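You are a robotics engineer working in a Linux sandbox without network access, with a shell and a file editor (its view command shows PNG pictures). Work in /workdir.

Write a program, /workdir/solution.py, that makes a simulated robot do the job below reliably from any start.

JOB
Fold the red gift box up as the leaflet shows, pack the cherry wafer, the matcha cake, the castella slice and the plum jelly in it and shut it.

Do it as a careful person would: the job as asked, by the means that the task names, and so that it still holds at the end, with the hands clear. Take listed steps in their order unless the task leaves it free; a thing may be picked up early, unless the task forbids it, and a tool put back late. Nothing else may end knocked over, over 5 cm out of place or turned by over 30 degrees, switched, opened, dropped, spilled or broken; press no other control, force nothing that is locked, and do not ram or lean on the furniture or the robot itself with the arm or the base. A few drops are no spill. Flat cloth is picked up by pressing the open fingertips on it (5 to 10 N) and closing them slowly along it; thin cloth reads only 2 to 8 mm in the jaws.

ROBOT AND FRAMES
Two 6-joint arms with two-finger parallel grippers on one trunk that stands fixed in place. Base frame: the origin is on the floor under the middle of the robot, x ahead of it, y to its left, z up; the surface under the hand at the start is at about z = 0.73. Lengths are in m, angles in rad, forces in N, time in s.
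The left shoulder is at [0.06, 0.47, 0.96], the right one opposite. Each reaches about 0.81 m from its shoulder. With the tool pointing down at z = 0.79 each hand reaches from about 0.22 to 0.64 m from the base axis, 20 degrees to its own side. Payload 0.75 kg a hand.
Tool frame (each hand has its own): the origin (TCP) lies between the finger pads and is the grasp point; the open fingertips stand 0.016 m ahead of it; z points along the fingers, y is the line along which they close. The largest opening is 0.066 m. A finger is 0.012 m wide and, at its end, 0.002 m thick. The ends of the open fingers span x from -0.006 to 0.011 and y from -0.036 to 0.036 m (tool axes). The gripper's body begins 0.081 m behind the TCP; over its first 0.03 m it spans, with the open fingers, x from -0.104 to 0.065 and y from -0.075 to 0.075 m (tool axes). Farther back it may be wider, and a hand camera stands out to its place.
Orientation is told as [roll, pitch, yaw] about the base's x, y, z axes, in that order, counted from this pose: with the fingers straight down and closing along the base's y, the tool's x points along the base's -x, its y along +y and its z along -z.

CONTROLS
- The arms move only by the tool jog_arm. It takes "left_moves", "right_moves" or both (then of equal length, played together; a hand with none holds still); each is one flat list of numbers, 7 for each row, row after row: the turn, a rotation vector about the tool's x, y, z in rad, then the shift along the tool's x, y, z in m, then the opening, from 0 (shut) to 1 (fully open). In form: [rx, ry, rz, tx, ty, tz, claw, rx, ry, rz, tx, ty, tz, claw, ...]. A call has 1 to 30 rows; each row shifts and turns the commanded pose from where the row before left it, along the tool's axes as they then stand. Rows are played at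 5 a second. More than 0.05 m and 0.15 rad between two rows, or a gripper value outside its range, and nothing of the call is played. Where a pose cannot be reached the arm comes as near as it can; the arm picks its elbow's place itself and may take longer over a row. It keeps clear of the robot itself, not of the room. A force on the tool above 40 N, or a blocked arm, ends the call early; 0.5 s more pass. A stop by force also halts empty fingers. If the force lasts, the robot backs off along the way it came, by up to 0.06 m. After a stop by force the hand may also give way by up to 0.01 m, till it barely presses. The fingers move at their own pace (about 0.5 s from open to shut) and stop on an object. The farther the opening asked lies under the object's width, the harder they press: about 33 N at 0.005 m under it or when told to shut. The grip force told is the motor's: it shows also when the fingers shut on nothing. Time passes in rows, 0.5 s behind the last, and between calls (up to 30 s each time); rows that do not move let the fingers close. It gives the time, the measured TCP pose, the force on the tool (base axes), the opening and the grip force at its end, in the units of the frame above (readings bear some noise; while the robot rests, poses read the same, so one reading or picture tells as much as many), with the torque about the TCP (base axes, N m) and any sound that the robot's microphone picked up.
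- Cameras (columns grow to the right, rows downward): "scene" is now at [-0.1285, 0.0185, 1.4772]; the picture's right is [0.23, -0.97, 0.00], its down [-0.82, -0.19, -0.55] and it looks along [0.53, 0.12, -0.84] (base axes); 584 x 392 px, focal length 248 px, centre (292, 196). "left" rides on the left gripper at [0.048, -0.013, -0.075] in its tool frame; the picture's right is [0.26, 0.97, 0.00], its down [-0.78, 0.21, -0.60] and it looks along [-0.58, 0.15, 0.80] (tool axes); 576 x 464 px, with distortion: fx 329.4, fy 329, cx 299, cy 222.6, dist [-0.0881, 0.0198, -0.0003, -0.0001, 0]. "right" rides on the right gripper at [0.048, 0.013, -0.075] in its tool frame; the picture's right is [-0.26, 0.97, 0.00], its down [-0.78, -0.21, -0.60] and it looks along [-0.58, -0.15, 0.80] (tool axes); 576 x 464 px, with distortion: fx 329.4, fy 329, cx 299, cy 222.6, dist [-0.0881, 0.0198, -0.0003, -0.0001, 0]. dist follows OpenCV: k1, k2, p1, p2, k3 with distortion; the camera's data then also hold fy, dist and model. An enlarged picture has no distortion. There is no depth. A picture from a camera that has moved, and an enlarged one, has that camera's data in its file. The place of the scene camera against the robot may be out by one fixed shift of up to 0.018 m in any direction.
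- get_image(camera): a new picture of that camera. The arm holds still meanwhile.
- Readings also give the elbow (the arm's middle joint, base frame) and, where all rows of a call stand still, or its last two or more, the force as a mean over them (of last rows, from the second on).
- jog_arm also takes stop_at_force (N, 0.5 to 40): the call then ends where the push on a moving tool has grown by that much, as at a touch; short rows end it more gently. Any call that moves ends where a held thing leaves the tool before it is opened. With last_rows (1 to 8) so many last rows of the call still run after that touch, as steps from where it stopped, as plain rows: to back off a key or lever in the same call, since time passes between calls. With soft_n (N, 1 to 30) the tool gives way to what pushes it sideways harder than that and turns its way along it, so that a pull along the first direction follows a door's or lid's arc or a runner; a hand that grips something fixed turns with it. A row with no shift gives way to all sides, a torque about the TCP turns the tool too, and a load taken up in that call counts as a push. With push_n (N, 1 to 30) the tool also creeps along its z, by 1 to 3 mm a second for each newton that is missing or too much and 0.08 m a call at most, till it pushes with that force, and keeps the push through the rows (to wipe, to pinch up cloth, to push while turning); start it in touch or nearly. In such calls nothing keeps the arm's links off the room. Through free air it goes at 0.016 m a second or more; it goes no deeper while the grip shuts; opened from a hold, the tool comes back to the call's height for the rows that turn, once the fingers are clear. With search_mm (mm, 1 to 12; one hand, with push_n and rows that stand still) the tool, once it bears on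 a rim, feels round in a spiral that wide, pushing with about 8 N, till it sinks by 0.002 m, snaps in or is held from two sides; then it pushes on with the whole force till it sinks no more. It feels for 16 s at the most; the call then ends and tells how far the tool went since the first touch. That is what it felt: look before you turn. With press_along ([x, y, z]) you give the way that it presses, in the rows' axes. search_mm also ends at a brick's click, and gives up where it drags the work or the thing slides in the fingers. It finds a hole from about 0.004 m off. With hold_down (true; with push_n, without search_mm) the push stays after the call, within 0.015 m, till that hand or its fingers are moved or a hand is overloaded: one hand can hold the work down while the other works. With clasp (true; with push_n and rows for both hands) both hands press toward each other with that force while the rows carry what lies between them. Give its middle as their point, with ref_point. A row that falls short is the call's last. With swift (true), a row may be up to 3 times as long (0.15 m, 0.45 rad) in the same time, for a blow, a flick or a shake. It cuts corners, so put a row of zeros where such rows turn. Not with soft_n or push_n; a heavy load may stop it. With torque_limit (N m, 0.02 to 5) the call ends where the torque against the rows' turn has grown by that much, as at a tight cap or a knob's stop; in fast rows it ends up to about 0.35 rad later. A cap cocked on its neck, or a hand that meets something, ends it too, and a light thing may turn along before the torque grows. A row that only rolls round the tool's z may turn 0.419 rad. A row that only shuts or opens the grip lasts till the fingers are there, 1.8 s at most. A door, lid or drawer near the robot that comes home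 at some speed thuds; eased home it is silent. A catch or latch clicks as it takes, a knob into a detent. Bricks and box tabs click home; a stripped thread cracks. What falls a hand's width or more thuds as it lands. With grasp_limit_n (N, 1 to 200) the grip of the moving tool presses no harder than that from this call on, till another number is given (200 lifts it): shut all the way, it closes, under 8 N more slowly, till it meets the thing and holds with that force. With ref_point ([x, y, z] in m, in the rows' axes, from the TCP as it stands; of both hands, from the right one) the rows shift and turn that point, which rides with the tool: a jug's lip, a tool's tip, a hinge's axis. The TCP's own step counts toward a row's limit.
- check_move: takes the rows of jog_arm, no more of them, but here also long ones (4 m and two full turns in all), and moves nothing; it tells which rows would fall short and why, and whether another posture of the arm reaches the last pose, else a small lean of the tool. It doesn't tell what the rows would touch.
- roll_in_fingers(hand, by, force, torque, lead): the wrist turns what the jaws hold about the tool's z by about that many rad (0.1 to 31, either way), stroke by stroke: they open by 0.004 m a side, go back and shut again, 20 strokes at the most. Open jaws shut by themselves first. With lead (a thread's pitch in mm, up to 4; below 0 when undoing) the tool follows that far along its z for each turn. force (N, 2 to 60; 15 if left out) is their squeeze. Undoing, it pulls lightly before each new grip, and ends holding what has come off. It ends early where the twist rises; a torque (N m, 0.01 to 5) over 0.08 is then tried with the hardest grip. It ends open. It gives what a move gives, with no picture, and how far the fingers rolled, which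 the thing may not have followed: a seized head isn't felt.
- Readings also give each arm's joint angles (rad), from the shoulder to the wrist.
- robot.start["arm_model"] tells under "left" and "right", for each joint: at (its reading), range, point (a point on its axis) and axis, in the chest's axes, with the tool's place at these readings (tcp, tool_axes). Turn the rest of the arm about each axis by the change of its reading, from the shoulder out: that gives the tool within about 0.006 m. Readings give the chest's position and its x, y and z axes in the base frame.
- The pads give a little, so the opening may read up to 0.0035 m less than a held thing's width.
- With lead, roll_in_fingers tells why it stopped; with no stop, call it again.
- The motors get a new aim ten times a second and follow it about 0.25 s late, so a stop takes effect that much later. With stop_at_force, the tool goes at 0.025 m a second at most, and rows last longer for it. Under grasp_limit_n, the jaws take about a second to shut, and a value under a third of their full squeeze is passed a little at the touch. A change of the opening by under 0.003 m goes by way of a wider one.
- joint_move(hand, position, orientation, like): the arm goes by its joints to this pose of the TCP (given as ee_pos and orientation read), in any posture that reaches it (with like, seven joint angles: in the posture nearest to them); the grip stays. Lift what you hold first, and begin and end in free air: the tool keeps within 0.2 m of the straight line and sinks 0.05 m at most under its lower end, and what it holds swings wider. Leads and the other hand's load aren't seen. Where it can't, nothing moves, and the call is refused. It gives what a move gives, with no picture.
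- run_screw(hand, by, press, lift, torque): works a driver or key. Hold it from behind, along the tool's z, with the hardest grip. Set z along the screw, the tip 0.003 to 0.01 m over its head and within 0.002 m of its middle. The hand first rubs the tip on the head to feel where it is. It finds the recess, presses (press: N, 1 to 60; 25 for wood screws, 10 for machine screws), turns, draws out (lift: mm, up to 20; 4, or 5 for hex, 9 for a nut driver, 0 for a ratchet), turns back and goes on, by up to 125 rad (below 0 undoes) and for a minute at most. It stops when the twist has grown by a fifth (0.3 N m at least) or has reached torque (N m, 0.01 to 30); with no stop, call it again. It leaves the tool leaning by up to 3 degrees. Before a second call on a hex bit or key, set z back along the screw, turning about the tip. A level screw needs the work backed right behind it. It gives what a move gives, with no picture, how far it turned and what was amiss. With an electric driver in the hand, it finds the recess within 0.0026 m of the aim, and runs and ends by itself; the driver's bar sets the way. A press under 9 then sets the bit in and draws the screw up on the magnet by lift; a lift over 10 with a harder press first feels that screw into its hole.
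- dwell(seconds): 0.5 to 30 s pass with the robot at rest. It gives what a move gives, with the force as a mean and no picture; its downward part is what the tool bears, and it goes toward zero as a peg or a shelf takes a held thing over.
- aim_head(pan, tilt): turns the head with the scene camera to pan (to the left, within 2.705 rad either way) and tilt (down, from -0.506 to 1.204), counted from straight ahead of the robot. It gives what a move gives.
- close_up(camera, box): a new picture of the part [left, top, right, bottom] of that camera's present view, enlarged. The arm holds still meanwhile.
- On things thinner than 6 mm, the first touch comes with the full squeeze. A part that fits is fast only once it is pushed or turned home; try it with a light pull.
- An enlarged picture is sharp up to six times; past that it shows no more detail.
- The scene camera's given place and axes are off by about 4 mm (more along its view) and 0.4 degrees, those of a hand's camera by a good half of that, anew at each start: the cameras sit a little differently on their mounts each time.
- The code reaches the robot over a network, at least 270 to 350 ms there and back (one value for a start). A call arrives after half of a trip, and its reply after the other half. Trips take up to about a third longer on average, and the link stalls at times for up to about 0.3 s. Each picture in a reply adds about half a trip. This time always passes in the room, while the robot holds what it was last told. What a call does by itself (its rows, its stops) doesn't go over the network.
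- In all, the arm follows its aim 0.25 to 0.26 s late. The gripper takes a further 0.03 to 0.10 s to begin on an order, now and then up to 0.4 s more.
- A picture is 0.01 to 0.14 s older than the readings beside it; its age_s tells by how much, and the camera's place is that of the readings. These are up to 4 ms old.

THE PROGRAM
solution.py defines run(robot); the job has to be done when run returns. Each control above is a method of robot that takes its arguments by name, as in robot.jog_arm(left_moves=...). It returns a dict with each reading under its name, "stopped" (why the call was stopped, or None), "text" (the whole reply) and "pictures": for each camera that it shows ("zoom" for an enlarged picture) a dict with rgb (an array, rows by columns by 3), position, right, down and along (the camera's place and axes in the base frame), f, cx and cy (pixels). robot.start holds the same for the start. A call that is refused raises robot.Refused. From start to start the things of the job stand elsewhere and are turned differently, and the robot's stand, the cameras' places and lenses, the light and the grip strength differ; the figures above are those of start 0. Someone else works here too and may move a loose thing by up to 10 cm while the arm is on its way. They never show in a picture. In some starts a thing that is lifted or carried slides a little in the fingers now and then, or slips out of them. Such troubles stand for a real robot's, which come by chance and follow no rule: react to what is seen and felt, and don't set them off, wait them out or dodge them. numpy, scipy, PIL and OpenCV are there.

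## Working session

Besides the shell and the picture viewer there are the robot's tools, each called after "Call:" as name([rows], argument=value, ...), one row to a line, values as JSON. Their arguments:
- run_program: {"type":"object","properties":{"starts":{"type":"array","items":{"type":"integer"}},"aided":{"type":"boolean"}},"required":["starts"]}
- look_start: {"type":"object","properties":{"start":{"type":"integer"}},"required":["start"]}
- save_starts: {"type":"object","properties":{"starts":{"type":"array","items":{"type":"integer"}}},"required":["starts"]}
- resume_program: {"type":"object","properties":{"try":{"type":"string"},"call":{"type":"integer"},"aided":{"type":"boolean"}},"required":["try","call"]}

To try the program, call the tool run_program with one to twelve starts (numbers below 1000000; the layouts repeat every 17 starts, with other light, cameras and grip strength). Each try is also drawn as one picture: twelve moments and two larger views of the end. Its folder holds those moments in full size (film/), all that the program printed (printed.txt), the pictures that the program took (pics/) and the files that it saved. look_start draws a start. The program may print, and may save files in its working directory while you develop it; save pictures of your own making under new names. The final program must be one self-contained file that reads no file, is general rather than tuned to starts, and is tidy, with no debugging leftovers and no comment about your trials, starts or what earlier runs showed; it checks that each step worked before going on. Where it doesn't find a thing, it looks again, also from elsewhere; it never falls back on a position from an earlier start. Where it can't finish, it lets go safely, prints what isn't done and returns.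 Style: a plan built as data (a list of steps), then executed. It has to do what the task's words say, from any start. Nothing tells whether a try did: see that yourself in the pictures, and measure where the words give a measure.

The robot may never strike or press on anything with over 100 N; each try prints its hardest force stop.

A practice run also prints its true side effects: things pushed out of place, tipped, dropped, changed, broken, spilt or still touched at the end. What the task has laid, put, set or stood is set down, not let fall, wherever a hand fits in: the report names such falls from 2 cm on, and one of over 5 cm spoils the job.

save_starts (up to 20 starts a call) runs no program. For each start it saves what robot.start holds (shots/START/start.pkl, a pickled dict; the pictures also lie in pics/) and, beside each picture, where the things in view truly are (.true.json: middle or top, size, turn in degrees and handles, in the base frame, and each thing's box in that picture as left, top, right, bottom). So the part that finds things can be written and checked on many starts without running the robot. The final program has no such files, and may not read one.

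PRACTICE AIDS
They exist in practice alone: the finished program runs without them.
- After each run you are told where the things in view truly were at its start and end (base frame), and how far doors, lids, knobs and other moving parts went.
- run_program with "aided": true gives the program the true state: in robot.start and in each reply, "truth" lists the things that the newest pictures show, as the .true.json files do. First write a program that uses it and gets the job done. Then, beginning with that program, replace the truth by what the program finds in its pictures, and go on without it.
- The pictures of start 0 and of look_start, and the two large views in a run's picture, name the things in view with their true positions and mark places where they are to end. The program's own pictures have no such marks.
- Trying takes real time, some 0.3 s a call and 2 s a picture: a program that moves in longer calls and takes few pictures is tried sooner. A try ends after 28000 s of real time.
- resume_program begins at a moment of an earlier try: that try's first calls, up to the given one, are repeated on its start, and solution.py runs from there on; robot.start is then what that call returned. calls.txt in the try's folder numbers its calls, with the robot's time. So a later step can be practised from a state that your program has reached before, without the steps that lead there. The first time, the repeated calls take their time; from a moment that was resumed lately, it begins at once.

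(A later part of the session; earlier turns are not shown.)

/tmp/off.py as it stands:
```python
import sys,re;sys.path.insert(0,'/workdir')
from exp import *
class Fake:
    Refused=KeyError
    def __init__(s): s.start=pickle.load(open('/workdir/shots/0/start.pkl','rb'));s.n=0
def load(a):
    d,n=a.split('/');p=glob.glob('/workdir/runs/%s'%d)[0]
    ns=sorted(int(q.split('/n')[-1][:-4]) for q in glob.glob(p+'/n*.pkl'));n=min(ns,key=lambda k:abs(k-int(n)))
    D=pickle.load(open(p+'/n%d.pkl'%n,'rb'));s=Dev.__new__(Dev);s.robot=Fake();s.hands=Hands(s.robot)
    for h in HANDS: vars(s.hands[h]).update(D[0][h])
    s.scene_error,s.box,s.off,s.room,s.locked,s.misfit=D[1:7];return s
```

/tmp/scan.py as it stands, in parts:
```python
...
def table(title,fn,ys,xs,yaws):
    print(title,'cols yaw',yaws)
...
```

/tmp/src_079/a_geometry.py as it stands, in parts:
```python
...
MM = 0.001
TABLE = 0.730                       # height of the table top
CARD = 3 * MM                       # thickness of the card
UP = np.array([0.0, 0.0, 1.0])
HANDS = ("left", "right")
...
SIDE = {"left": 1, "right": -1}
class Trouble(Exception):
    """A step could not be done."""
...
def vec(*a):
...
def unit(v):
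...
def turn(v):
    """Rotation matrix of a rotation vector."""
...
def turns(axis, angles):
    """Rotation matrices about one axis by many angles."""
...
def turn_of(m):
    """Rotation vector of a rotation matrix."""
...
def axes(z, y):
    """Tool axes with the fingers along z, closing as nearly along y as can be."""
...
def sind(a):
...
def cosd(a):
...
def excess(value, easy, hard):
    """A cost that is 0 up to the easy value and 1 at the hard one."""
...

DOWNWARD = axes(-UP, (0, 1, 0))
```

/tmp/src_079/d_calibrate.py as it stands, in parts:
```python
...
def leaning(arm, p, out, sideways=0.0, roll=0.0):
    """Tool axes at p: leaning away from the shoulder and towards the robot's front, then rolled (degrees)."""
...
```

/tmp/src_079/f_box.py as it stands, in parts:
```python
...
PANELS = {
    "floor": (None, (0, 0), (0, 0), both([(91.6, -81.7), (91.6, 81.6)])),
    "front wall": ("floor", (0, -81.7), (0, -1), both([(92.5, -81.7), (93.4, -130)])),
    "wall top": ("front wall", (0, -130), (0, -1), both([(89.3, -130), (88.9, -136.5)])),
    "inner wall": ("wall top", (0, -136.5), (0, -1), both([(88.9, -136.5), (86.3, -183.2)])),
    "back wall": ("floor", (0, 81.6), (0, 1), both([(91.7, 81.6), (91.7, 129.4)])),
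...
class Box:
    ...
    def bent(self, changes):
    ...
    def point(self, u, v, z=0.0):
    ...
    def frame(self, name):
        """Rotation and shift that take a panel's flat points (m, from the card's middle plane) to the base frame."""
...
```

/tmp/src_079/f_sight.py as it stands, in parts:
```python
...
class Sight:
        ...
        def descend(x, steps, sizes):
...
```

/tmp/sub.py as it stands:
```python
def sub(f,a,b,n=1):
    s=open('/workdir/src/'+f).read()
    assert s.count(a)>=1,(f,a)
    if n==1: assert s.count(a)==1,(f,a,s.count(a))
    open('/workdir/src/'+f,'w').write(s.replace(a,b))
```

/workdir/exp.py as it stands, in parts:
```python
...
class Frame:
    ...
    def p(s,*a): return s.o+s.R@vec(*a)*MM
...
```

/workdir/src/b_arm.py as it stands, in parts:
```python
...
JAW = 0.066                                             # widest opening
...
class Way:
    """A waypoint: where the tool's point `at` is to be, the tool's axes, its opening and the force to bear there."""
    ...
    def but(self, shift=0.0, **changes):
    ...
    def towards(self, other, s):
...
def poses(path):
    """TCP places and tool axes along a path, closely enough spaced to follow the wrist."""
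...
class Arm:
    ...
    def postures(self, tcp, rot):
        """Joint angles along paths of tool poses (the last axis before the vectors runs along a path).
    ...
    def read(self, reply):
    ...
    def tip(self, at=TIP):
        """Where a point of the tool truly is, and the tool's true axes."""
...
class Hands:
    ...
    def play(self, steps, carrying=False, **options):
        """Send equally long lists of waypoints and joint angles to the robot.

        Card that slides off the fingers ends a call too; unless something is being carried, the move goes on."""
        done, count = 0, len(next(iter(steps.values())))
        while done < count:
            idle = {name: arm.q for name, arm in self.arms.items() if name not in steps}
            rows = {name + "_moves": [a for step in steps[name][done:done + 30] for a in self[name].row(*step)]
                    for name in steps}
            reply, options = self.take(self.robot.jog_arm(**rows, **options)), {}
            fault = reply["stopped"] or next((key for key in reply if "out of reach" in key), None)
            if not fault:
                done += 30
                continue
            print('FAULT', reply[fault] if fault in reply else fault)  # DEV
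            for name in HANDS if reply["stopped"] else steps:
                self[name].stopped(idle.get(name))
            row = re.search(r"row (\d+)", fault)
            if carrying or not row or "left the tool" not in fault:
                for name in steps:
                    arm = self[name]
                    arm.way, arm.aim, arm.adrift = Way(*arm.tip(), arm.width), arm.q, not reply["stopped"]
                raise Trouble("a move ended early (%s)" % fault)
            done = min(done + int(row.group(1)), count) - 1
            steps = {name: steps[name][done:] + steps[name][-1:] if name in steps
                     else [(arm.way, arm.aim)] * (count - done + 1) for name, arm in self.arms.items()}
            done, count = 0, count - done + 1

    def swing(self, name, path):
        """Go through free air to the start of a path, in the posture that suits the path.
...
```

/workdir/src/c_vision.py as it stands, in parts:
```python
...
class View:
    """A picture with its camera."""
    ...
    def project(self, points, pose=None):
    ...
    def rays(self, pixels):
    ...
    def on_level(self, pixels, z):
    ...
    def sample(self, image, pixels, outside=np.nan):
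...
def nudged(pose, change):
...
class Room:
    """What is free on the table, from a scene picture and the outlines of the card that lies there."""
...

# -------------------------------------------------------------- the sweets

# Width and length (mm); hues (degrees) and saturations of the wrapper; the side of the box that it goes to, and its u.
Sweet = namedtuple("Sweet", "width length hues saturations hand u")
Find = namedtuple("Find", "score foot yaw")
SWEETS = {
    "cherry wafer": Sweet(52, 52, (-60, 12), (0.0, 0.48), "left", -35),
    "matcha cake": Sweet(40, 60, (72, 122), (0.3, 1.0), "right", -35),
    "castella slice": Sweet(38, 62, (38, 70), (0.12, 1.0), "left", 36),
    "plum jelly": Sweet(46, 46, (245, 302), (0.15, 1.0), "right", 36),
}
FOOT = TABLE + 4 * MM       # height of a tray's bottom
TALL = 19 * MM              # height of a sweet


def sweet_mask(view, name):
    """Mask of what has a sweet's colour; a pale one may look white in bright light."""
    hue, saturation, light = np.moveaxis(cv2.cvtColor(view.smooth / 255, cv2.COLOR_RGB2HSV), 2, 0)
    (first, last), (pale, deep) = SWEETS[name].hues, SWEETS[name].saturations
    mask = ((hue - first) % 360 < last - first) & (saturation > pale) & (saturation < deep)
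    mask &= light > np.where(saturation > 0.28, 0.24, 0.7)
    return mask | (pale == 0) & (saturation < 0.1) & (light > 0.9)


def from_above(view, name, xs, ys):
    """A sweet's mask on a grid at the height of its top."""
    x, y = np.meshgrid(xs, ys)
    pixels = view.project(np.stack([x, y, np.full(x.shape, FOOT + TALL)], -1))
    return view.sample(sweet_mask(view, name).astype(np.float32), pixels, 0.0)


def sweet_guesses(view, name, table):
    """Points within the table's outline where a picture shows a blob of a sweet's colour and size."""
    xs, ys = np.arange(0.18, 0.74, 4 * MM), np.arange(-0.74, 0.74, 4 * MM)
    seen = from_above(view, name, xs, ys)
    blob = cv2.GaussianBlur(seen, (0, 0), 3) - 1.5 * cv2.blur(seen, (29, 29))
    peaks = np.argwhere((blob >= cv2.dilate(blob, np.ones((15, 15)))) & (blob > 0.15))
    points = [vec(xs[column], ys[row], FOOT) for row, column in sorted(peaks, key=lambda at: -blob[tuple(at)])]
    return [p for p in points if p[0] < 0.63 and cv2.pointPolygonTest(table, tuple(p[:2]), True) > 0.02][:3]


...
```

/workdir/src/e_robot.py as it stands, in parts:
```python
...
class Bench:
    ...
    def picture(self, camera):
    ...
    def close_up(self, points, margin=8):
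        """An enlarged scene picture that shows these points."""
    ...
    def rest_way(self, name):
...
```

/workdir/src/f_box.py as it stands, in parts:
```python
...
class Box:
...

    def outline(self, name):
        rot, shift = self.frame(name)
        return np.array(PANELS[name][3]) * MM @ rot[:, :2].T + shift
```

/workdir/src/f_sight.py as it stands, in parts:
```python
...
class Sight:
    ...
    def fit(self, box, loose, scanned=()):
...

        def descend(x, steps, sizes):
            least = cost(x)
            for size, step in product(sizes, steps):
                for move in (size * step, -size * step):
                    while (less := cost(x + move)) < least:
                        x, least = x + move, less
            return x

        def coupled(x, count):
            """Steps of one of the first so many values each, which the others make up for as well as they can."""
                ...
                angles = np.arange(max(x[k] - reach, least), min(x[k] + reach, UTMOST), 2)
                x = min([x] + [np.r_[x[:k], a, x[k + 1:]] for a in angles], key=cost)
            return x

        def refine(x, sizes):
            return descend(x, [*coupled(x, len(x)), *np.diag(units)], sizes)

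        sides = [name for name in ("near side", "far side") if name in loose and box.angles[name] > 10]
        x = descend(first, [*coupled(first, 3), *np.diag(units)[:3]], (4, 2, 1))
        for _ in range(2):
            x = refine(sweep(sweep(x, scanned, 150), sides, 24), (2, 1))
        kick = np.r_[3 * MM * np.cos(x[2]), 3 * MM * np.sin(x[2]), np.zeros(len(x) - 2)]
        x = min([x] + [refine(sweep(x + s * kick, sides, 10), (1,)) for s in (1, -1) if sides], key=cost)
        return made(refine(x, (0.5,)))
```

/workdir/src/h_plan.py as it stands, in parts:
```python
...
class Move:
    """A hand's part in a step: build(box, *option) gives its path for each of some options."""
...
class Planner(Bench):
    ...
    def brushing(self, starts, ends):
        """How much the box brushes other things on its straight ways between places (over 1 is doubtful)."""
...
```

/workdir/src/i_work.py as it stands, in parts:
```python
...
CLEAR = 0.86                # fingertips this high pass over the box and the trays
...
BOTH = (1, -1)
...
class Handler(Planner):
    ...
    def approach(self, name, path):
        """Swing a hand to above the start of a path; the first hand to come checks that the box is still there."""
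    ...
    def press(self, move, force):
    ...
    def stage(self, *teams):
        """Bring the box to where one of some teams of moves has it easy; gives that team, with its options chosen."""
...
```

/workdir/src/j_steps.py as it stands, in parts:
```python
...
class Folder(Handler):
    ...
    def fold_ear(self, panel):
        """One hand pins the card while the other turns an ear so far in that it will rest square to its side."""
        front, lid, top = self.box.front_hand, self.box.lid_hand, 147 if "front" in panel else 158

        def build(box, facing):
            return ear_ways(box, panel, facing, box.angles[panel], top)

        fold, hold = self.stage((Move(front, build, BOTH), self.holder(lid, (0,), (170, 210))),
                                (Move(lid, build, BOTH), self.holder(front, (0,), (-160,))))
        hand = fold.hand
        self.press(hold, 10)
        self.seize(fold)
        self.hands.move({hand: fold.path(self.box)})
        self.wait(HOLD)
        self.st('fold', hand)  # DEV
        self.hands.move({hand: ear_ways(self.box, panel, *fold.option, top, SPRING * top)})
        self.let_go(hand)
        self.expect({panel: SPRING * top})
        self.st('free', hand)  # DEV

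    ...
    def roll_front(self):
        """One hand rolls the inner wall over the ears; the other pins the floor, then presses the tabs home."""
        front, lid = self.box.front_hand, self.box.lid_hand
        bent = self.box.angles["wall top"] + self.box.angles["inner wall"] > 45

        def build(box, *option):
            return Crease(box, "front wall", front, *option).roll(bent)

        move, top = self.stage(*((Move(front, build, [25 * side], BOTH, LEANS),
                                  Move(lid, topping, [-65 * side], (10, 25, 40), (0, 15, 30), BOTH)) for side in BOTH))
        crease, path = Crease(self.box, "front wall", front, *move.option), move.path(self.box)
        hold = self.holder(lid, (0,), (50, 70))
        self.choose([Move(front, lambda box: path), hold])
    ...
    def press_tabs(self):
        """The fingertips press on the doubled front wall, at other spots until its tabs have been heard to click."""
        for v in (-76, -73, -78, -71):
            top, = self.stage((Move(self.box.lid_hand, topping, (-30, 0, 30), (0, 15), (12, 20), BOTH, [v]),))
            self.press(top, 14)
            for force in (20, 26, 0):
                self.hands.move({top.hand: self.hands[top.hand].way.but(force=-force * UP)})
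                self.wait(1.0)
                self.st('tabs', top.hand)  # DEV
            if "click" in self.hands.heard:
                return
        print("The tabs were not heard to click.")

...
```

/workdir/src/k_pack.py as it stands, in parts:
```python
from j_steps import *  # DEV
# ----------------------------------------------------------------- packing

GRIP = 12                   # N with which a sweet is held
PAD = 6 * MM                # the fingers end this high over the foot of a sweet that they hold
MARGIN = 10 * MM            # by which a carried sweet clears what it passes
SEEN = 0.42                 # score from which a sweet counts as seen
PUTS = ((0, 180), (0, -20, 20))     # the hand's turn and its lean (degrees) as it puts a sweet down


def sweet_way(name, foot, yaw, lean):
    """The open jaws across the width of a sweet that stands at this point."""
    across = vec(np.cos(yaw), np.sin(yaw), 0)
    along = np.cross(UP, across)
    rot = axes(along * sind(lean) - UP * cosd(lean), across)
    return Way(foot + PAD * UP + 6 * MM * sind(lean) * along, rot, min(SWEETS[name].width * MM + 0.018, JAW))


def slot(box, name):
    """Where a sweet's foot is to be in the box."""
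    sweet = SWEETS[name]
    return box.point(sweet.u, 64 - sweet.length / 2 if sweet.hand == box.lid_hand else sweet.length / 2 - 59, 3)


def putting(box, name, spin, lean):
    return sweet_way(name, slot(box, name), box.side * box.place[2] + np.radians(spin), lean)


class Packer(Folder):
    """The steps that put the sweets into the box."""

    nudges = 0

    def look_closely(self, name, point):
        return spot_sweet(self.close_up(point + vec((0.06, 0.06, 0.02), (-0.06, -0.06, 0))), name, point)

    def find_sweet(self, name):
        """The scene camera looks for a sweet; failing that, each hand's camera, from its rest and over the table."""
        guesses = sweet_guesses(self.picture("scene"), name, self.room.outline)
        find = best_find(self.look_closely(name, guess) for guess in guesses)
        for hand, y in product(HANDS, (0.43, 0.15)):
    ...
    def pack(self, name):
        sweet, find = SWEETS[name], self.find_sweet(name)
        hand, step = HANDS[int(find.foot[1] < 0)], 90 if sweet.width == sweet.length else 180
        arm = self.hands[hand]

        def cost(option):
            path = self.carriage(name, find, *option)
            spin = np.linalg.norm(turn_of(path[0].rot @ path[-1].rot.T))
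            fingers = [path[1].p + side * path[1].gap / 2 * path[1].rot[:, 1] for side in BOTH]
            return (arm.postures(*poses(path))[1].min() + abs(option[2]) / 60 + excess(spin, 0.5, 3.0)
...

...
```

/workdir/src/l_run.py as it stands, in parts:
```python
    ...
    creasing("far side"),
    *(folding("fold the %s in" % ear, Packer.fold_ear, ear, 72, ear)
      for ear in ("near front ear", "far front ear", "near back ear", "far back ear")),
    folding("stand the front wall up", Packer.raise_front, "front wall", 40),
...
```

```bash
cd /workdir; python3 - <<'E'
import sys;sys.path.insert(0,'/tmp')
from sub import sub
sub('j_steps.py','''        for v in (-76, -73, -78, -71):
            top, = self.stage((Move(self.box.lid_hand, topping, (-30, 0, 30), (0, 15), (12, 20), BOTH, [v]),))
            self.press(top, 14)
''','''        top, = self.stage((Move(self.box.lid_hand, topping, (-30, 0, 30), (0, 15), (12, 20), BOTH),))
        for v in (-76, -73, -78, -71):
            top.option = (*top.option[:4], v)
            self.press(top, 14)
''')
sub('j_steps.py','''        front, lid, top = self.box.front_hand, self.box.lid_hand, 147 if "front" in panel else 158
''','''        front, lid = self.box.front_hand, self.box.lid_hand
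        top = (147 if "front" in panel else 158) + 2 * min(self.failures, 3)
''')
sub('l_run.py','''Packer.fold_ear, ear, 72, ear)
      for ear in ("near front ear", "far front ear", "near back ear", "far back ear")),''','''Packer.fold_ear, ear, least, ear)
      for ear, least in (("near front ear", 72), ("far front ear", 72), ("near back ear", 83), ("far back ear", 83))),''')
sub('a_geometry.py','''DOWNWARD = axes''','''def descend(cost, x, steps, sizes):
    """Lower a cost by going along each of some steps for as long as that helps, for each size of step."""
    least = cost(x)
    for size, step in product(sizes, steps):
        for move in (size * step, -size * step):
            while (less := cost(x + move)) < least:
                x, least = x + move, less
    return x


DOWNWARD = axes''')
sub('f_sight.py','''        def descend(x, steps, sizes):
            least = cost(x)
            for size, step in product(sizes, steps):
                for move in (size * step, -size * step):
                    while (less := cost(x + move)) < least:
                        x, least = x + move, less
            return x

''','')
sub('f_sight.py','descend(x, [*coupled','descend(cost, x, [*coupled')
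sub('f_sight.py','descend(first, [*coupled','descend(cost, first, [*coupled')
s=open('src/c_vision.py').read()
s=s[:s.index('# -------------------------------------------------------------- the sweets')]+'''# -------------------------------------------------------------- the sweets

# Width and length (mm); hues (degrees) and saturations of the wrapper; the side of the box that it goes to, and its u.
Sweet = namedtuple("Sweet", "width length hues saturations hand u")
# How well the pictures show a sweet (1 at best), its middle, and the axes of its width, length and thickness.
Find = namedtuple("Find", "score middle rot")
SWEETS = {
    "cherry wafer": Sweet(52, 52, (-60, 12), (0.0, 0.48), "left", -35),
    "matcha cake": Sweet(40, 60, (72, 122), (0.3, 1.0), "right", -35),
    "castella slice": Sweet(38, 62, (38, 70), (0.12, 1.0), "left", 36),
    "plum jelly": Sweet(46, 46, (245, 302), (0.15, 1.0), "right", 36),
}
THICK = 19 * MM                         # of each sweet
LYING = TABLE + 4 * MM + THICK / 2      # height of a sweet's middle on a tray
CUBE = np.array(list(product((-0.5, 0.5), repeat=3)))


def sweet_corners(name, middle, rot):
    return middle + CUBE * (SWEETS[name].width * MM, SWEETS[name].length * MM, THICK) @ rot.T


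def sweet_mask(view, name):
    """Mask of what has a sweet's colour; a pale one may look white in bright light."""
    hue, saturation, light = np.moveaxis(cv2.cvtColor(view.smooth / 255, cv2.COLOR_RGB2HSV), 2, 0)
    (first, last), (pale, deep) = SWEETS[name].hues, SWEETS[name].saturations
    mask = ((hue - first) % 360 < last - first) & (saturation > pale) & (saturation < deep)
    mask &= light > np.where(saturation > 0.28, 0.24, 0.7)
    return mask | (pale == 0) & (saturation < 0.1) & (light > 0.9)


def from_above(view, name, xs, ys, z):
    """A sweet's mask on a level grid."""
    x, y = np.meshgrid(xs, ys)
    pixels = view.project(np.stack([x, y, np.full(x.shape, z)], -1))
    return view.sample(sweet_mask(view, name).astype(np.float32), pixels, 0.0)


def sweet_guesses(view, name, table):
    """Points within the table's outline where a picture shows a blob of a sweet's colour and size."""
    xs, ys = np.arange(0.18, 0.74, 4 * MM), np.arange(-0.74, 0.74, 4 * MM)
    seen = from_above(view, name, xs, ys, LYING + THICK / 2)
    blob = cv2.GaussianBlur(seen, (0, 0), 3) - 1.5 * cv2.blur(seen, (29, 29))
    peaks = np.argwhere((blob >= cv2.dilate(blob, np.ones((15, 15)))) & (blob > 0.15))
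    points = [vec(xs[column], ys[row], LYING) for row, column in sorted(peaks, key=lambda at: -blob[tuple(at)])]
    return [p for p in points if p[0] < 0.63 and cv2.pointPolygonTest(table, tuple(p[:2]), True) > 0.02][:3]


def spot_sweet(view, name, near):
    """A sweet that lies flat at the height of a point and within 45 mm of it, as one picture shows it."""
    offsets, top = np.arange(-100, 101) * MM, near + THICK / 2 * UP
    seen = cv2.morphologyEx(from_above(view, name, top[0] + offsets, top[1] + offsets, top[2]), cv2.MORPH_CLOSE,
                            np.ones((7, 7)))

    def match(rot):
        corners = view.on_level(view.project(sweet_corners(name, near, rot)), top[2]) - top
        hull = cv2.convexHull(np.round((corners[:, :2] / MM + 55) * 16).astype(np.int32))
        shape = cv2.fillConvexPoly(np.zeros((111, 111), np.float32), hull, 1.0, 8, 4)
        shape = (2 * shape - cv2.dilate(shape, np.ones((17, 17)))) / shape.sum()
        _, score, _, at = cv2.minMaxLoc(cv2.matchTemplate(seen, shape, cv2.TM_CCORR))
        return Find(score, near + (vec(*at, 0) - (45, 45, 0)) * MM, rot)

    rough = best_find(map(match, turns(UP, np.radians(np.arange(0, 180, 6)))))
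    return best_find(map(match, turns(UP, np.radians(np.arange(-4, 5))) @ rough.rot))


def fit_sweet(views, name, near):
    """A sweet close to a point, however it lies, from its outline in pictures taken from several sides."""
    shots, sights = [], []
    for view in views:
        close = np.zeros(view.hidden.shape, np.uint8)
        cv2.fillConvexPoly(close, cv2.convexHull(view.project(near + 0.11 * CUBE).astype(np.int32)), 1)
        seen = cv2.morphologyEx(close * sweet_mask(view, name), cv2.MORPH_OPEN, np.ones((3, 3)))
        seen = cv2.morphologyEx(seen, cv2.MORPH_CLOSE, np.ones((15, 15)))
        if seen.sum() > 300:
            shots.append((view, np.where(seen, 1, 2 * view.hidden)[::2, ::2].astype(np.uint8), seen.sum() / 4))
            sights.append(np.cross(np.eye(3), unit(view.rays(np.argwhere(seen).mean(0)[::-1]))))
    if len(shots) < 2:
        return best_find([])

    def cost(x):
        corners, overlap = sweet_corners(name, x[:3], turn(x[3:])), 0.0
        for view, kinds, area in shots:
            hull = cv2.convexHull(np.round((view.project(corners) - 0.5) * 8).astype(np.int32))
            shape = cv2.fillConvexPoly(np.zeros_like(kinds), hull, 1, 8, 4)
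            missing, found, _ = cv2.calcHist([kinds], [0], shape, [3], [0, 3]).ravel()
            overlap += found / (area + missing) / len(shots)
        return 10 * max(TABLE - corners[:, 2].min(), 0) - overlap

    lines = np.concatenate([sight @ shot[0].place for sight, shot in zip(sights, shots)])
    middle = np.linalg.lstsq(np.vstack(sights), lines, rcond=None)[0]
    tilts = [vec(a, 0, 0) for a in range(0, 180, 30)] + [vec(0, a, 0) for a in (45, 90, 135)]
    starts = [np.r_[middle, turn_of(turn(np.radians(yaw) * UP) @ turn(np.radians(tilt)))]
              for yaw, tilt in product(range(0, 180, 20), tilts)]
    steps = np.diag([MM] * 3 + [0.03] * 3)
    x = min((descend(cost, x, steps, (4, 4, 2, 2, 1, 1)) for x in sorted(starts, key=cost)[:6]), key=cost)
    return Find(-cost(x), x[:3], turn(x[3:]))


def best_find(finds):
    return max(finds, key=lambda find: find.score, default=Find(0.0, None, None))
'''
open('src/c_vision.py','w').write(s)
open('src/k_pack.py','w').write('''from j_steps import *  # DEV
# ----------------------------------------------------------------- packing

GRIP = 12                   # N with which a sweet is held
MARGIN = 20 * MM            # by which a carried sweet clears what it passes
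GLIMPSED, SEEN, FLAT = 0.2, 0.45, 0.8       # scores from which a sweet is worth a look, is seen, and surely lies flat
SWEET_LEANS = (0, -20, 20)


def sweet_way(name, middle, across, lean):
    """The open jaws round a sweet with this middle, closing along a level line."""
    across = unit(across * (1, 1, 0) + 1e-6)
    along = np.cross(UP, across)
    rot = axes(along * sind(lean) - UP * cosd(lean), across)
    return Way(middle - 4.5 * MM * UP + 6 * MM * sind(lean) * along, rot, min(SWEETS[name].width * MM + 0.018, JAW))


def slot(box, name):
    """Where a sweet's middle is to be in the box."""
    sweet = SWEETS[name]
    v = 64 - sweet.length / 2 if sweet.hand == box.lid_hand else sweet.length / 2 - 59
    return box.point(sweet.u, v, (CARD + THICK / 2) / MM)


def putting(box, name, facing, lean):
    return sweet_way(name, slot(box, name), facing * box.basis[:, 0], lean)


def hanging(name, find, grip, rot):
    """The corners of a held sweet, counted from the fingertips, once the hand has turned to these axes."""
    return (sweet_corners(name, find.middle, find.rot) - grip.p) @ grip.rot @ rot.T


def setting(box, name, find, grip, rot):
    """The waypoint at which a held sweet touches the floor of the box so that, let go, it lies at its place."""
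    corners, along = hanging(name, find, grip, rot), np.cross(UP, rot[:, 1])
    middle, low = corners.mean(0), corners[corners[:, 2].argmin()]
    lie = (middle - low) @ along
    rest = vec(*middle[:2], low[2] + THICK / 2) + (np.sign(lie) * SWEETS[name].length * MM / 2 - lie) * along
    return Way(slot(box, name) - rest, rot, speed=0.03)


class Packer(Folder):
    """The steps that put the sweets into the box."""

    def look_closely(self, name, point):
        return spot_sweet(self.close_up(point + vec((0.06, 0.06, 0.01), (-0.06, -0.06, -0.01))), name, point)

    def find_sweet(self, name):
        """The scene camera looks for a sweet; failing that, each hand's camera, from its rest and over the table."""
        guesses = sweet_guesses(self.picture("scene"), name, self.room.outline)
        find = best_find(self.look_closely(name, guess) for guess in guesses)
        for hand, y in product(HANDS, (0.43, 0.15)):
            if find.score > SEEN:
                break
            self.hands.swing(hand, [self.rest_way(hand).but(p=vec(0.32, SIDE[hand] * y, 0.96))])
            view = self.picture(hand)
            guesses = sweet_guesses(view, name, self.room.outline)
            find = best_find([find, *(spot_sweet(view, name, guess) for guess in guesses)])
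            self.rest(hand)
        if find.score < GLIMPSED:
            raise Trouble("the %s is not to be seen" % name)
        return find

    def survey(self, hand, name, find):
        """A hand's camera looks at a sweet from several sides, to tell whether it is tilted or lies on something."""
        views, aim = [], vec(*find.middle[:2], LYING + 0.01)
        for roll in (-70, 0, 70):
            rot = leaning(self.hands[hand], aim, 12, 0, roll)
            self.hands.swing(hand, [Way(aim - rot @ vec(-0.04, 0, 0.11), rot, JAW)])
            views.append(self.picture(hand))
            views[-1].hidden |= self.box.hides(views[-1], aim)
        fit = fit_sweet(views, name, aim)
        pickle.dump((views, name, aim, self.robot.last.get('truth')), open('s%d.pkl' % self.robot.n, 'wb'))  # DEV
        if fit.score < SEEN:
            raise Trouble("the %s is not where it was" % name)
        print('  survey', round(fit.score, 2), np.round((fit.middle - find.middle) * 1e3), np.round(fit.rot[2], 2))  # DEV
        if abs(fit.rot[2, 2]) > cosd(15) and fit.middle[2] < LYING + 0.008:
            return best_find(spot_sweet(view, name, vec(*fit.middle[:2], LYING)) for view in views)
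        return fit

    def packed(self, name):
        """Whether a sweet is seen lying at its place in the box."""
        find = self.look_closely(name, slot(self.box, name))
        print('  packed?', name, round(find.score, 2), np.round(self.box.basis.T @ (find.middle - slot(self.box, name)) * 1e3))  # DEV
        return find.score > 0.55 and np.linalg.norm(find.middle - slot(self.box, name)) < 0.014

    def clearance(self, points):
        """How far points on the table are from the card that stands up."""
        rim = self.box.rim(16)
        return cdist(np.array(points)[:, :2], rim[rim[:, 2] > TABLE + 0.015, :2]).min(1)

    def carriage(self, name, find, grip, rot):
        """The path that takes a held sweet to its place in the box, no higher than it must."""
        place, rim = setting(self.box, name, find, grip, rot), self.box.rim(16)
        ways = [grip.towards(place, s) for s in np.linspace(0, 1, 15)]
        near = cdist([way.p[:2] for way in ways], rim[:, :2]) < 0.045 + np.linalg.norm(place.p - grip.p) / 14
        tops = np.maximum.accumulate(np.where(near, rim[:, 2], LYING + THICK / 2).max(1))
        return [way.but(p=vec(*way.p[:2], top + MARGIN - hanging(name, find, grip, way.rot)[:, 2].min()), gap=0.0,
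                        speed=0.15) for way, top in zip(ways, tops)] + [place]

    def fetching(self, hand, name, find):
        """The easiest path to look at a sweet, take it and put it into the box."""
        def path(across, lean, *put):
            grip = sweet_way(name, find.middle, across, lean)
            look = grip.but(grip.rot @ vec(0.015, 0, -0.095))
            return [look, grip, *self.carriage(name, find, grip, putting(self.box, name, *put).rot)]

        def cost(path):
            grip, spin = path[1], path[-1].rot @ path[1].rot.T
            fingers = [grip.p + side * grip.gap / 2 * grip.rot[:, 1] for side in BOTH]
            tilt = np.arccos(min(abs(spin[2] @ find.rot[:, 2]), 1.0))
            return (self.hands[hand].postures(*poses(path))[1].min() + 6 * tilt + np.hypot(*grip.rot[:2, 2])
                    + excess(np.linalg.norm(turn_of(spin)), 0.5, 3.0)
                    + excess(self.clearance(fingers).min(), 0.025, 0.012))

        across = min(find.rot.T[:1 + (SWEETS[name].width == SWEETS[name].length)], key=lambda axis: abs(axis[2]))
        takes = [side * axis for side in BOTH for axis in find.rot.T[:1 + (SWEETS[name].width == SWEETS[name].length)]
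                 if abs(axis[2]) < abs(across[2]) + 0.2]
        return min((path(*option) for option in product(takes, SWEET_LEANS, BOTH, SWEET_LEANS)), key=cost)

    def pack(self, name):
        find = self.find_sweet(name)
        hand = HANDS[int(find.middle[1] < 0)]
        self.stage((Move(hand, lambda box, *put: [putting(box, name, *put)], BOTH, SWEET_LEANS),))
        for _ in range(3):
            self.approach(hand, self.fetching(hand, name, find))
            before, find = find, spot_sweet(self.picture(hand), name, find.middle)
            print('  sweet', name, round(before.score, 2), round(find.score, 2), np.round((find.middle - before.middle) * 1e3))  # DEV
            if np.linalg.norm(find.middle - before.middle) < 0.008 or find.score < GLIMPSED:
                break
        if find.score < FLAT:
            find = self.survey(hand, name, find)
        path = self.fetching(hand, name, find)
        self.approach(hand, path)
        try:
            if self.grasp(hand, name, find, path[1]):
                return self.carry(hand, name, find, path[-1].rot)
        finally:
            self.set_down(hand, path[1], path[-1])
        self.nudge(hand, name, find, path[1].rot)
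        raise Trouble("the %s lay so that the jaws could not take it" % name)

    def sink(self, hand, goal):
        """Lower a hand to a waypoint in short steps, stopping where something bars its way; tells if it got there."""
        arm = self.hands[hand]
        self.hands.move({hand: goal.but(p=vec(*goal.p[:2], max(goal.p[2] + 0.045, LYING + 0.07)))})
        for height in (0.045, 0.032, 0.02, 0.01, 0.0):
            self.hands.move({hand: goal.but(height * UP, speed=0.06)})
            if arm.tip()[0][2] > arm.way.p[2] + 5 * MM:
                return False
        return True

    def grasp(self, hand, name, find, grip):
        """Take a sweet; tells whether the jaws hold it across its width."""
        arm, square = self.hands[hand], SWEETS[name].width == SWEETS[name].length
        if np.abs(find.rot[2, :1 + square]).min() > 0.5 or not self.sink(hand, grip.but(2 * MM * UP)):
            return False
        self.hands.move({hand: [arm.way.but(gap=0.0)] * 3}, grasp_limit_n=GRIP)
        self.st('grip', hand)  # DEV
        if arm.width < 5 * MM:
            raise Trouble("the %s is not where it was" % name)
        return self.grips(hand, name)

    def grips(self, hand, name):
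        return abs(self.hands[hand].width - SWEETS[name].width * MM) < 5 * MM

    def carry(self, hand, name, find, rot):
        """Take a held sweet over the box, see how it hangs in the jaws by then, and lower it to its place."""
        arm = self.hands[hand]
        grip = Way(*arm.tip())
        find = find._replace(middle=find.middle + grip.rot[:, 1] * (grip.rot[:, 1] @ (grip.p - find.middle)))
        *over, place = self.carriage(name, find, grip, rot)
        self.hands.move({hand: over}, carrying=True)
        self.st('leg', hand)  # DEV
        if not self.grips(hand, name):
            raise Trouble("the %s slipped in the %s hand" % (name, hand))
        view, now = self.picture(hand), Way(*arm.tip())
        middle = now.p + hanging(name, find, grip, now.rot).mean(0)
        seen = spot_sweet(view, name, middle)
        print('  held', round(seen.score, 2), np.round(self.box.basis.T @ (seen.middle - middle) * 1e3))  # DEV
        if seen.score > SEEN and abs(find.rot[2, 2]) > cosd(15):
            along = np.cross(UP, rot[:, 1])
            place = place.but(along * (along @ (middle - seen.middle)))
        self.hands.move({hand: [place.but(p=vec(*place.p[:2], arm.way.p[2]), speed=0.1),
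                                place.but(0.015 * UP, speed=0.1), place]}, carrying=True)
        self.st('leg', hand)  # DEV

    def nudge(self, hand, name, find, rot):
        """The fingertips come down on a sweet that is hemmed in or lies ill, and draw it towards free room."""
        shifts = 0.04 * turns(UP, np.radians(np.arange(0, 360, 45)))[..., 0]
        room = np.minimum(self.clearance(find.middle + shifts), 0.06) + 0.008 * (np.arange(8) == 3 * self.failures % 8)
        height = sweet_corners(name, find.middle, find.rot)[:, 2].max()
        self.sink(hand, Way(vec(*find.middle[:2], height - 0.01), rot, 0.012))
        self.hands.move({hand: self.hands[hand].way.but(shifts[room.argmax()], speed=0.04)})
        self.st('nudged', hand)  # DEV

    def set_down(self, hand, *places):
        """Open the jaws; what they still hold high up is first taken to the nearest of some places."""
        arm = self.hands[hand]
        goal = min(places, key=lambda way: np.linalg.norm(way.p - arm.way.p)).but(gap=0.0, speed=0.05)
        if arm.way.gap < 0.01 and arm.width > 0.015 and arm.way.p[2] > goal.p[2] + 0.015:
            self.hands.move({hand: [goal.but(p=vec(*goal.p[:2], arm.way.p[2])), goal]})
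        free = arm.way.but(gap=min(max(arm.width, 0.02) + 0.01, JAW))
        self.hands.move({hand: [free] * 4 + [free.but(p=vec(*free.p[:2], CLEAR - 0.03), speed=0.1)]}, grasp_limit_n=200)
''')
sub('k_pack.py','from j_steps import *  # DEV\n','from j_steps import *  # DEV\nimport pickle  # DEV\n')
sub('k_pack.py','''        across = min(find.rot.T[:1 + (SWEETS[name].width == SWEETS[name].length)], key=lambda axis: abs(axis[2]))
        takes = [side * axis for side in BOTH for axis in find.rot.T[:1 + (SWEETS[name].width == SWEETS[name].length)]
                 if abs(axis[2]) < abs(across[2]) + 0.2]
''','''        takes = [side * axis for side in BOTH for axis in level_widths(name, find)]
''')
sub('k_pack.py','''def slot(box, name):''','''def level_widths(name, find):
    """The most nearly level lines along which the jaws can span a sweet."""
    widths = find.rot.T[:1 + (SWEETS[name].width == SWEETS[name].length)]
    return widths[np.abs(widths[:, 2]) < np.abs(widths[:, 2]).min() + 0.2]


def slot(box, name):''')
sub('k_pack.py','''        arm, square = self.hands[hand], SWEETS[name].width == SWEETS[name].length
        if np.abs(find.rot[2, :1 + square]).min() > 0.5 or not self.sink''','''        arm = self.hands[hand]
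        if abs(level_widths(name, find)[0, 2]) > 0.55 or not self.sink''')
sub('f_box.py','''    def outline(self, name):''','''    def hides(self, view, point):
        """Mask of the panels that stand between a camera and a point."""
        mask = np.zeros(view.hidden.shape, np.uint8)
        for name in PANELS:
            outline, normal = self.outline(name), self.frame(name)[0][:, 2]
            ahead = ((outline - view.place) @ view.rot[:, 2]).min() > 0.02
            if ahead and ((view.place - outline[0]) @ normal) * ((point - outline[0]) @ normal) < 0:
                cv2.fillConvexPoly(mask, view.project(outline).astype(np.int32), 1)
        return mask > 0

    def outline(self, name):''')
E
grep -n "TALL\|FOOT\|PAD\|PUTS" src/*.py; python3 build.py /tmp/sol.py; python3 -m pyflakes /tmp/sol.py 2>&1 | head; grep -l "pack the" runs/079*/log.txt >/dev/null; grep -h "== pack the" runs/079_start{19,28}/log.txt | cut -c1-50
```

```text
2313 lines; long: [366, 1282]
python3.13: No module named pyflakes
== pack the cherry wafer 1287 #451  box [0.378, -0
== pack the matcha cake 1330 #472  box [0.378, -0.
== pack the castella slice 1373 #493  box [0.378, 
== pack the plum jelly 1413 #513  box [0.378, -0.0
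== pack the cherry wafer 1236 #425  box [0.371, 0.
== pack the matcha cake 1273 #446  box [0.37, 0.05
== pack the castella slice 1314 #466  box [0.37, 0
== pack the castella slice 1350 #488  box [0.371, 
== pack the castella slice 1386 #511  box [0.374, 
== pack the castella slice 1409 #527  box [0.374, 
== pack the castella slice 1432 #543  box [0.374, 
== pack the castella slice 1456 #559  box [0.374, 
```

```bash
cd /workdir; python3 - <<'E'
import sys;sys.path.insert(0,'/tmp')
from sub import sub
sub('b_arm.py','''                    arm.way, arm.aim, arm.adrift = Way(*arm.tip(), arm.width), arm.q, not reply["stopped"]
''','''                    arm.way = Way(*arm.tip(), 0.0 if carrying else arm.width)
                    arm.aim, arm.adrift = arm.q, not reply["stopped"]
''')
E
python3 build.py /tmp/sol.py; sed -n '366p;1282,1283p' /tmp/sol.py; grep -n -B3 -A3 "far back ear" runs/079_start20/log.txt runs/079_start24/log.txt | cut -c1-170
cat > /tmp/t1.py <<'E'
import sys,time;sys.path.insert(0,'/tmp')
from off import *
s=load('079_start28/466')
for name,mid,rot in [('castella slice',vec(.42,.38,LYING),turn(UP*.4)),('cherry wafer',vec(.42,.38,LYING),turn(UP*.4)),
   ('castella slice',s.box.point(40,-55,30),s.box.basis*vec(1,-1,1)@turn((0.9,0,0))),('castella slice',s.box.point(40,-25,34),s.box.basis*vec(1,-1,1)@turn((1.57,0,0))),('plum jelly',s.box.point(40,-25,26),s.box.basis*vec(1,-1,1)@turn((0,1.57,0)))]:
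    t=time.time();f=Find(1,mid,rot);P=s.fetching('left',name,f)
    print(name,round(time.time()-t,2),np.round(P[1].rot[:,2],2),np.round(P[-1].rot[:,2],2),[round(w.p[2]*1e3-730) for w in P],np.round(s.box.basis.T@(P[-1].p-slot(s.box,name))*1e3))
E
python3 /tmp/t1.py
```

```text
2314 lines; long: [366, 1283]
        """A stop has made the pose that the arm then had its command: that at q, or if unknown one that it sank from."""
    def heave(self, top, push=5.0):
        """The outer fingertip presses on a flat side's edge and so swings the blank up about the other side's crease."""
runs/079_start20/log.txt-68-fold 670 #228  l lag [ 0.5 -0.9  1.1] w2.2 box [0.42, -0.026, 0.733] -20 tilt 0; Lback ear 147.1   
runs/079_start20/log.txt-69-free 676 #231  l lag [ 0.4 -1.4  1.7] w35.0 box [0.42, -0.026, 0.732] -20 tilt 0   
runs/079_start20/log.txt-70-LOC [421. -22. -20.] mis 0.002 err [-1.3 -0.5  0. ] *nbe 86-1
runs/079_start20/log.txt:71:== fold the far back ear in 688 #236  box [0.42, -0.024, 0.732] -20 tilt 0   
runs/079_start20/log.txt-72-  place 17.7 -> 2.5 [ 0.34 -0.04  5.  ]
runs/079_start20/log.txt-73-  slide ('far side', 0, -1, -30, 'right') 0.0
runs/079_start20/log.txt-74-LOC [339. -38.   4.] mis 0.001 err [-1.5 -0.2  0.1] 
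--
runs/079_start24/log.txt-77-fold 726 #254  r lag [0.8 3.7 0. ] w1.8 box [0.401, 0.118, 0.732] -155 tilt 0; Rback ear 147.2; Lfront ear 85.6; Lside 90.1   
runs/079_start24/log.txt-78-free 733 #257  r lag [-1.5 -2.2  0.9] w34.8 box [0.401, 0.118, 0.732] -155 tilt 0; Lfront ear 85.6   
runs/079_start24/log.txt-79-LOC [ 401. -118.  -25.] mis 0.002 err [-0.4  0.3  0.2] wt -0-4 *nbe 86-1
runs/079_start24/log.txt:80:== fold the far back ear in 745 #262  box [0.4, 0.118, 0.732] -155 tilt 0; Lfront ear 85.6; Lside 90.1   
runs/079_start24/log.txt-81-  place 42.5 -> 5.7 [ 0.34 -0.06  5.  ]
runs/079_start24/log.txt-82-  slide ('far side', -40, -1, -15, 'left') 0.0
runs/079_start24/log.txt-83-LOC [344. -64.   4.] mis 0.001 err [-0.3  0.   0.2] 
castella slice 0.53 [-0.  0. -1.] [ 0.  0. -1.] [104, 9, 48, 48, 48, 48, 48, 48, 48, 48, 48, 75, 75, 75, 75, 75, 75, 8] [ 0.  0. -4.]
cherry wafer 0.88 [-0.  0. -1.] [ 0.  0. -1.] [104, 9, 48, 48, 48, 48, 48, 48, 48, 48, 48, 75, 75, 75, 75, 75, 75, 8] [ 0.  0. -4.]
castella slice 0.5 [ 0.03  0.34 -0.94] [-0.03 -0.34 -0.94] [120, 26, 96, 95, 94, 94, 93, 92, 91, 90, 89, 87, 86, 85, 84, 82, 81, 14] [0. 4. 1.]
castella slice 0.4 [-0.03 -0.34 -0.94] [ 0.03  0.34 -0.94] [124, 30, 70, 70, 70, 70, 98, 98, 98, 98, 98, 97, 97, 97, 96, 96, 95, 28] [  0. -20.  16.]
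plum jelly 0.42 [ 0.34 -0.03 -0.94] [-0.03 -0.34 -0.94] [106, 22, 89, 90, 91, 92, 92, 93, 93, 93, 93, 93, 93, 92, 91, 90, 89, 22] [-0. 17.  9.]
```

```bash
cd /workdir; python3 - <<'E'
import sys;sys.path.insert(0,'/tmp')
from sub import sub
sub('b_arm.py','''"""A stop has made the pose that the arm then had its command: that at q, or if unknown one that it sank from."""''','''"""A stop makes the arm's pose its command: the pose at q, or if that is unknown, one that it sank from."""''')
sub('g_ways.py','''"""The outer fingertip presses on a flat side's edge and so swings the blank up about the other side's crease."""''','''"""The outer fingertip presses on a flat side's edge and swings the blank up about the other side's crease."""''')
E
cat > /tmp/t2.py <<'E'
import sys,time,json;sys.path.insert(0,'/tmp')
from off import *
from PIL import Image
def pic(f):
    d=json.load(open(f[:-4]+'.json'));d['rgb']=np.array(Image.open(f).convert('RGB'));return d
class Stop(Exception): pass
class Dry(Dev):
    def slide(s,p): print('   go',np.round(p*(1,1,57.3),3),'brush %.1f'%s.brushing(s.box.place[None],p)[0]);s.box=s.box.at(p)
    drag=slide
    def locate(s,*a): pass
    def stage(s,*t): super().stage(*t);raise Stop
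AFTER={'loosen':{'near side':21},'stand the near side':{'near side':64},'stand the far side':{'far side':64},
 'crease the near side':{'near side':90,'near front ear':-30,'near back ear':-30},'crease the far side':{'far side':90,'far front ear':-30,'far back ear':-30},
 'near front ear':{'near front ear':86},'far front ear':{'far front ear':86},'near back ear':{'near back ear':90},'far back ear':{'far back ear':90},
 'front wall up':{'front wall':52},'roll':ROLLED,'stand the near wing':{'near wing':62},'crease the near wing':{'near wing':97},'stand the far wing':{'far wing':62},'crease the far wing':{'far wing':97},'flap':{'flap':52},'raise':{'back wall':50,'lid':4}}
for d in sys.argv[1:]:
    s=load(d+'/0');s.__class__=Dry;p='/workdir/runs/'+d
    f=sorted(glob.glob(p+'/pics/*_scene.png'))[3]
    v=View(pic(f));v.place,v.rot=nudged(v.told,s.scene_error);s.room=Room(v,[s.box.outline(n) for n in PANELS])
    print('=====',d,np.round(s.box.place*(1,1,57.3),3));t=time.time()
    for st in PLAN:
        if 'pack' in st.words: continue
        print(st.words)
        try: st.action(s,*st.arguments)
        except Stop: pass
        for k in AFTER:
            if k in st.words: s.box=s.box.bent(AFTER[k])
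    print(time.time()-t)
E
(python3 /tmp/t2.py 079_start20 > /tmp/a.txt &  python3 /tmp/t2.py 079_start24 > /tmp/b.txt; wait); cat /tmp/a.txt /tmp/b.txt | sed 's/np.int64//g' | cut -c1-140
```

```text
===== 079_start20 [ 0.497 -0.035 12.193]
loosen the near side
  place 43.5 -> 0.4 [  0.4    -0.06  -30.002]
   go [  0.4    -0.06  -30.002] brush 0.0
  staged 0.1 [('r', -50, 1), ('l', -116, -35, 22, -90), ('l', 40, -1, 40)]
stand the near side up
  staged 0.0 [('l', 40, -1, 40), ('r', 60, -10, 8, 30)]
stand the far side up
  staged 0.3 [('l', 'near side', 50, -1, -15), ('r', -55, -1, -20)]
crease the near side
  place 1.4 -> 0.2 [  0.38   -0.    -35.003]
   go [  0.38   -0.    -35.003] brush 0.0
  staged 0.1 [('l', 'left', 50, -1, 30), ('r', np.float64(50.0), -70, 8, 60)]
crease the far side
  staged 0.0 [('r', 'right', -50, 1, 15), ('l', np.float64(-50.0), 70, 36, -60)]
fold the near front ear in
  place 4.4 -> 0.1 [  0.42   -0.02  -25.002]
   go [  0.42   -0.02  -25.002] brush 0.0
  staged 0.0 [('r', 1), ('l', 0, 170, 22, -60)]
fold the far front ear in
  staged 0.1 [('r', -1), ('l', 0, 170, 36, -60)]
fold the near back ear in
  staged 0.0 [('l', 1), ('r', 0, -160, 8, 60)]
fold the far back ear in
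  place 20.3 -> 3.5 [  0.34   -0.16  -15.001]
   go [  0.34   -0.16  -15.001] brush 0.0
  place 3.0 -> 3.1 [  0.34   -0.16  -15.001]
  staged 3.0 [('r', 1), ('l', 0, 210, 36, 0)]
stand the front wall up
  staged 0.0 [('l', 'near side', 50, 1, -30), ('r', 40, 1, -20)]
roll the inner wall over
  place 6.8 -> 0.2 [  0.38   -0.1   -30.002]
   go [  0.38   -0.1   -30.002] brush 0.0
  staged 0.0 [('r', 25, 1, -30), ('l', -65, 25, 15, -1)]
press the tabs home
  place 2.2 -> 0.1 [  0.36   -0.06  -30.002]
   go [  0.36   -0.06  -30.002] brush 0.0
  staged 0.0 [('l', -30, 15, 20, -1)]
stand the near wing up
  staged 0.0 [('r', 'far side', 40, 1, 15), ('l', 20, -1, -20)]
crease the near wing
  staged 0.4 [('l', 'left', 20, -1, 30), ('r', 0, 145, 36, 60)]
stand the far wing up
  place 74.9 -> 0.5 [ 0.38  -0.04  20.001]
   go [ 0.38  -0.04  20.001] brush 0.0
  staged 0.2 [('r', 'near side', 0, 1, 15), ('l', 20, -1, 0)]
crease the far wing
  place 1.6 -> 0.2 [ 0.38 -0.06  5.  ]
   go [ 0.38 -0.06  5.  ] brush 0.0
  staged 0.1 [('l', 'left', 20, 1, 0), ('r', -43.5, 145, 36, 30)]
stand the flap up
  staged 0.6 [('r', 'near side', 0, 1, 0), ('l', 20, 1, 0)]
raise the back wall
  staged 0.0 [('r', 'far side', -30, -1, -15), ('l', -30, 1, 0)]
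shut the lid
  staged 0.1 [('l', 1, 0), ('r', 1, -20)]
27.696688175201416
===== 079_start24 [ 0.455 -0.147 -3.69 ]
loosen the near side
  place 19.8 -> 0.4 [  0.4    -0.1   -35.003]
   go [  0.4    -0.1   -35.003] brush 0.0
  staged 0.2 [('l', -25, 1), ('r', -116, -10, 22, -90), ('r', 40, -1, 40)]
stand the near side up
  staged 0.1 [('r', 40, -1, 40), ('l', 60, -10, 8, 30)]
stand the far side up
  staged 0.2 [('r', 'near side', 50, 1, 15), ('l', -30, 1, 20)]
crease the near side
  place 4.3 -> 0.7 [ 0.42  -0.12  10.001]
   go [ 0.42  -0.12  10.001] brush 0.0
  staged 0.4 [('r', 'right', 50, -1, 30), ('l', np.float64(50.0), -70, 8, 60)]
crease the far side
  place 5.3 -> 0.3 [ 0.36 -0.14 -5.  ]
   go [ 0.36 -0.14 -5.  ] brush 0.0
  staged 0.1 [('l', 'left', -50, -1, 0), ('r', np.float64(-50.0), 45, 36, -30)]
fold the near front ear in
  place 3.3 -> 0.1 [ 0.4   -0.12  10.001]
   go [ 0.4   -0.12  10.001] brush 0.0
  staged 0.0 [('l', -1), ('r', 0, 210, 8, -60)]
fold the far front ear in
  staged 0.0 [('l', -1), ('r', 0, 210, 8, -60)]
fold the near back ear in
  place 6.5 -> 1.4 [  0.36   -0.1   -15.001]
   go [  0.36   -0.1   -15.001] brush 0.0
  place 1.2 -> 1.2 [  0.36   -0.1   -15.001]
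  staged 1.2 [('r', 1), ('l', 0, -160, 36, 30)]
fold the far back ear in
  place 11.7 -> 2.4 [ 0.34 -0.16  0.  ]
   go [ 0.34 -0.16  0.  ] brush 0.0
  place 2.2 -> 2.2 [ 0.34 -0.16  0.  ]
  staged 2.2 [('l', 1), ('r', 0, 210, 36, 0)]
stand the front wall up
  place 1.5 -> 0.1 [ 0.36 -0.12 -5.  ]
   go [ 0.36 -0.12 -5.  ] brush 0.0
  staged 0.0 [('r', 'near side', 50, 1, -15), ('l', 40, 1, -40)]
roll the inner wall over
  place 2.8 -> 0.2 [  0.38   -0.1   -30.002]
   go [  0.38   -0.1   -30.002] brush 0.0
  staged 0.0 [('l', 25, 1, -30), ('r', -65, 25, 15, 1)]
press the tabs home
  place 2.6 -> 0.3 [  0.34   -0.08  -35.003]
   go [  0.34   -0.08  -35.003] brush 0.0
  staged 0.0 [('r', -30, 15, 20, 1)]
stand the near wing up
  staged 0.1 [('l', 'far side', 40, 1, 0), ('r', 20, -1, -20)]
crease the near wing
  staged 0.4 [('r', 'right', 20, 1, -15), ('l', 43.5, 145, 36, 60)]
stand the far wing up
  place 70.5 -> 0.8 [ 0.36  -0.16  15.001]
   go [ 0.36  -0.16  15.001] brush 0.0
  staged 0.5 [('l', 'far side', 0, 1, 0), ('r', 20, -1, 20)]
crease the far wing
  place 1.9 -> 0.2 [ 0.42  -0.14  15.001]
   go [ 0.42  -0.14  15.001] brush 0.0
  staged 0.1 [('r', 'right', 0, 1, -15), ('l', -43.5, 145, 36, 0)]
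stand the flap up
  staged 0.0 [('l', 'near side', 0, 1, 0), ('r', 0, 1, -20)]
raise the back wall
  place 7.9 -> 0.3 [ 0.34  -0.04  10.001]
   go [ 0.34  -0.04  10.001] brush 0.0
  staged 0.0 [('l', 'far side', -30, -1, -15), ('r', -30, 1, -20)]
shut the lid
  staged 0.0 [('r', 1, -20), ('l', 1, -20)]
38.81537055969238
```

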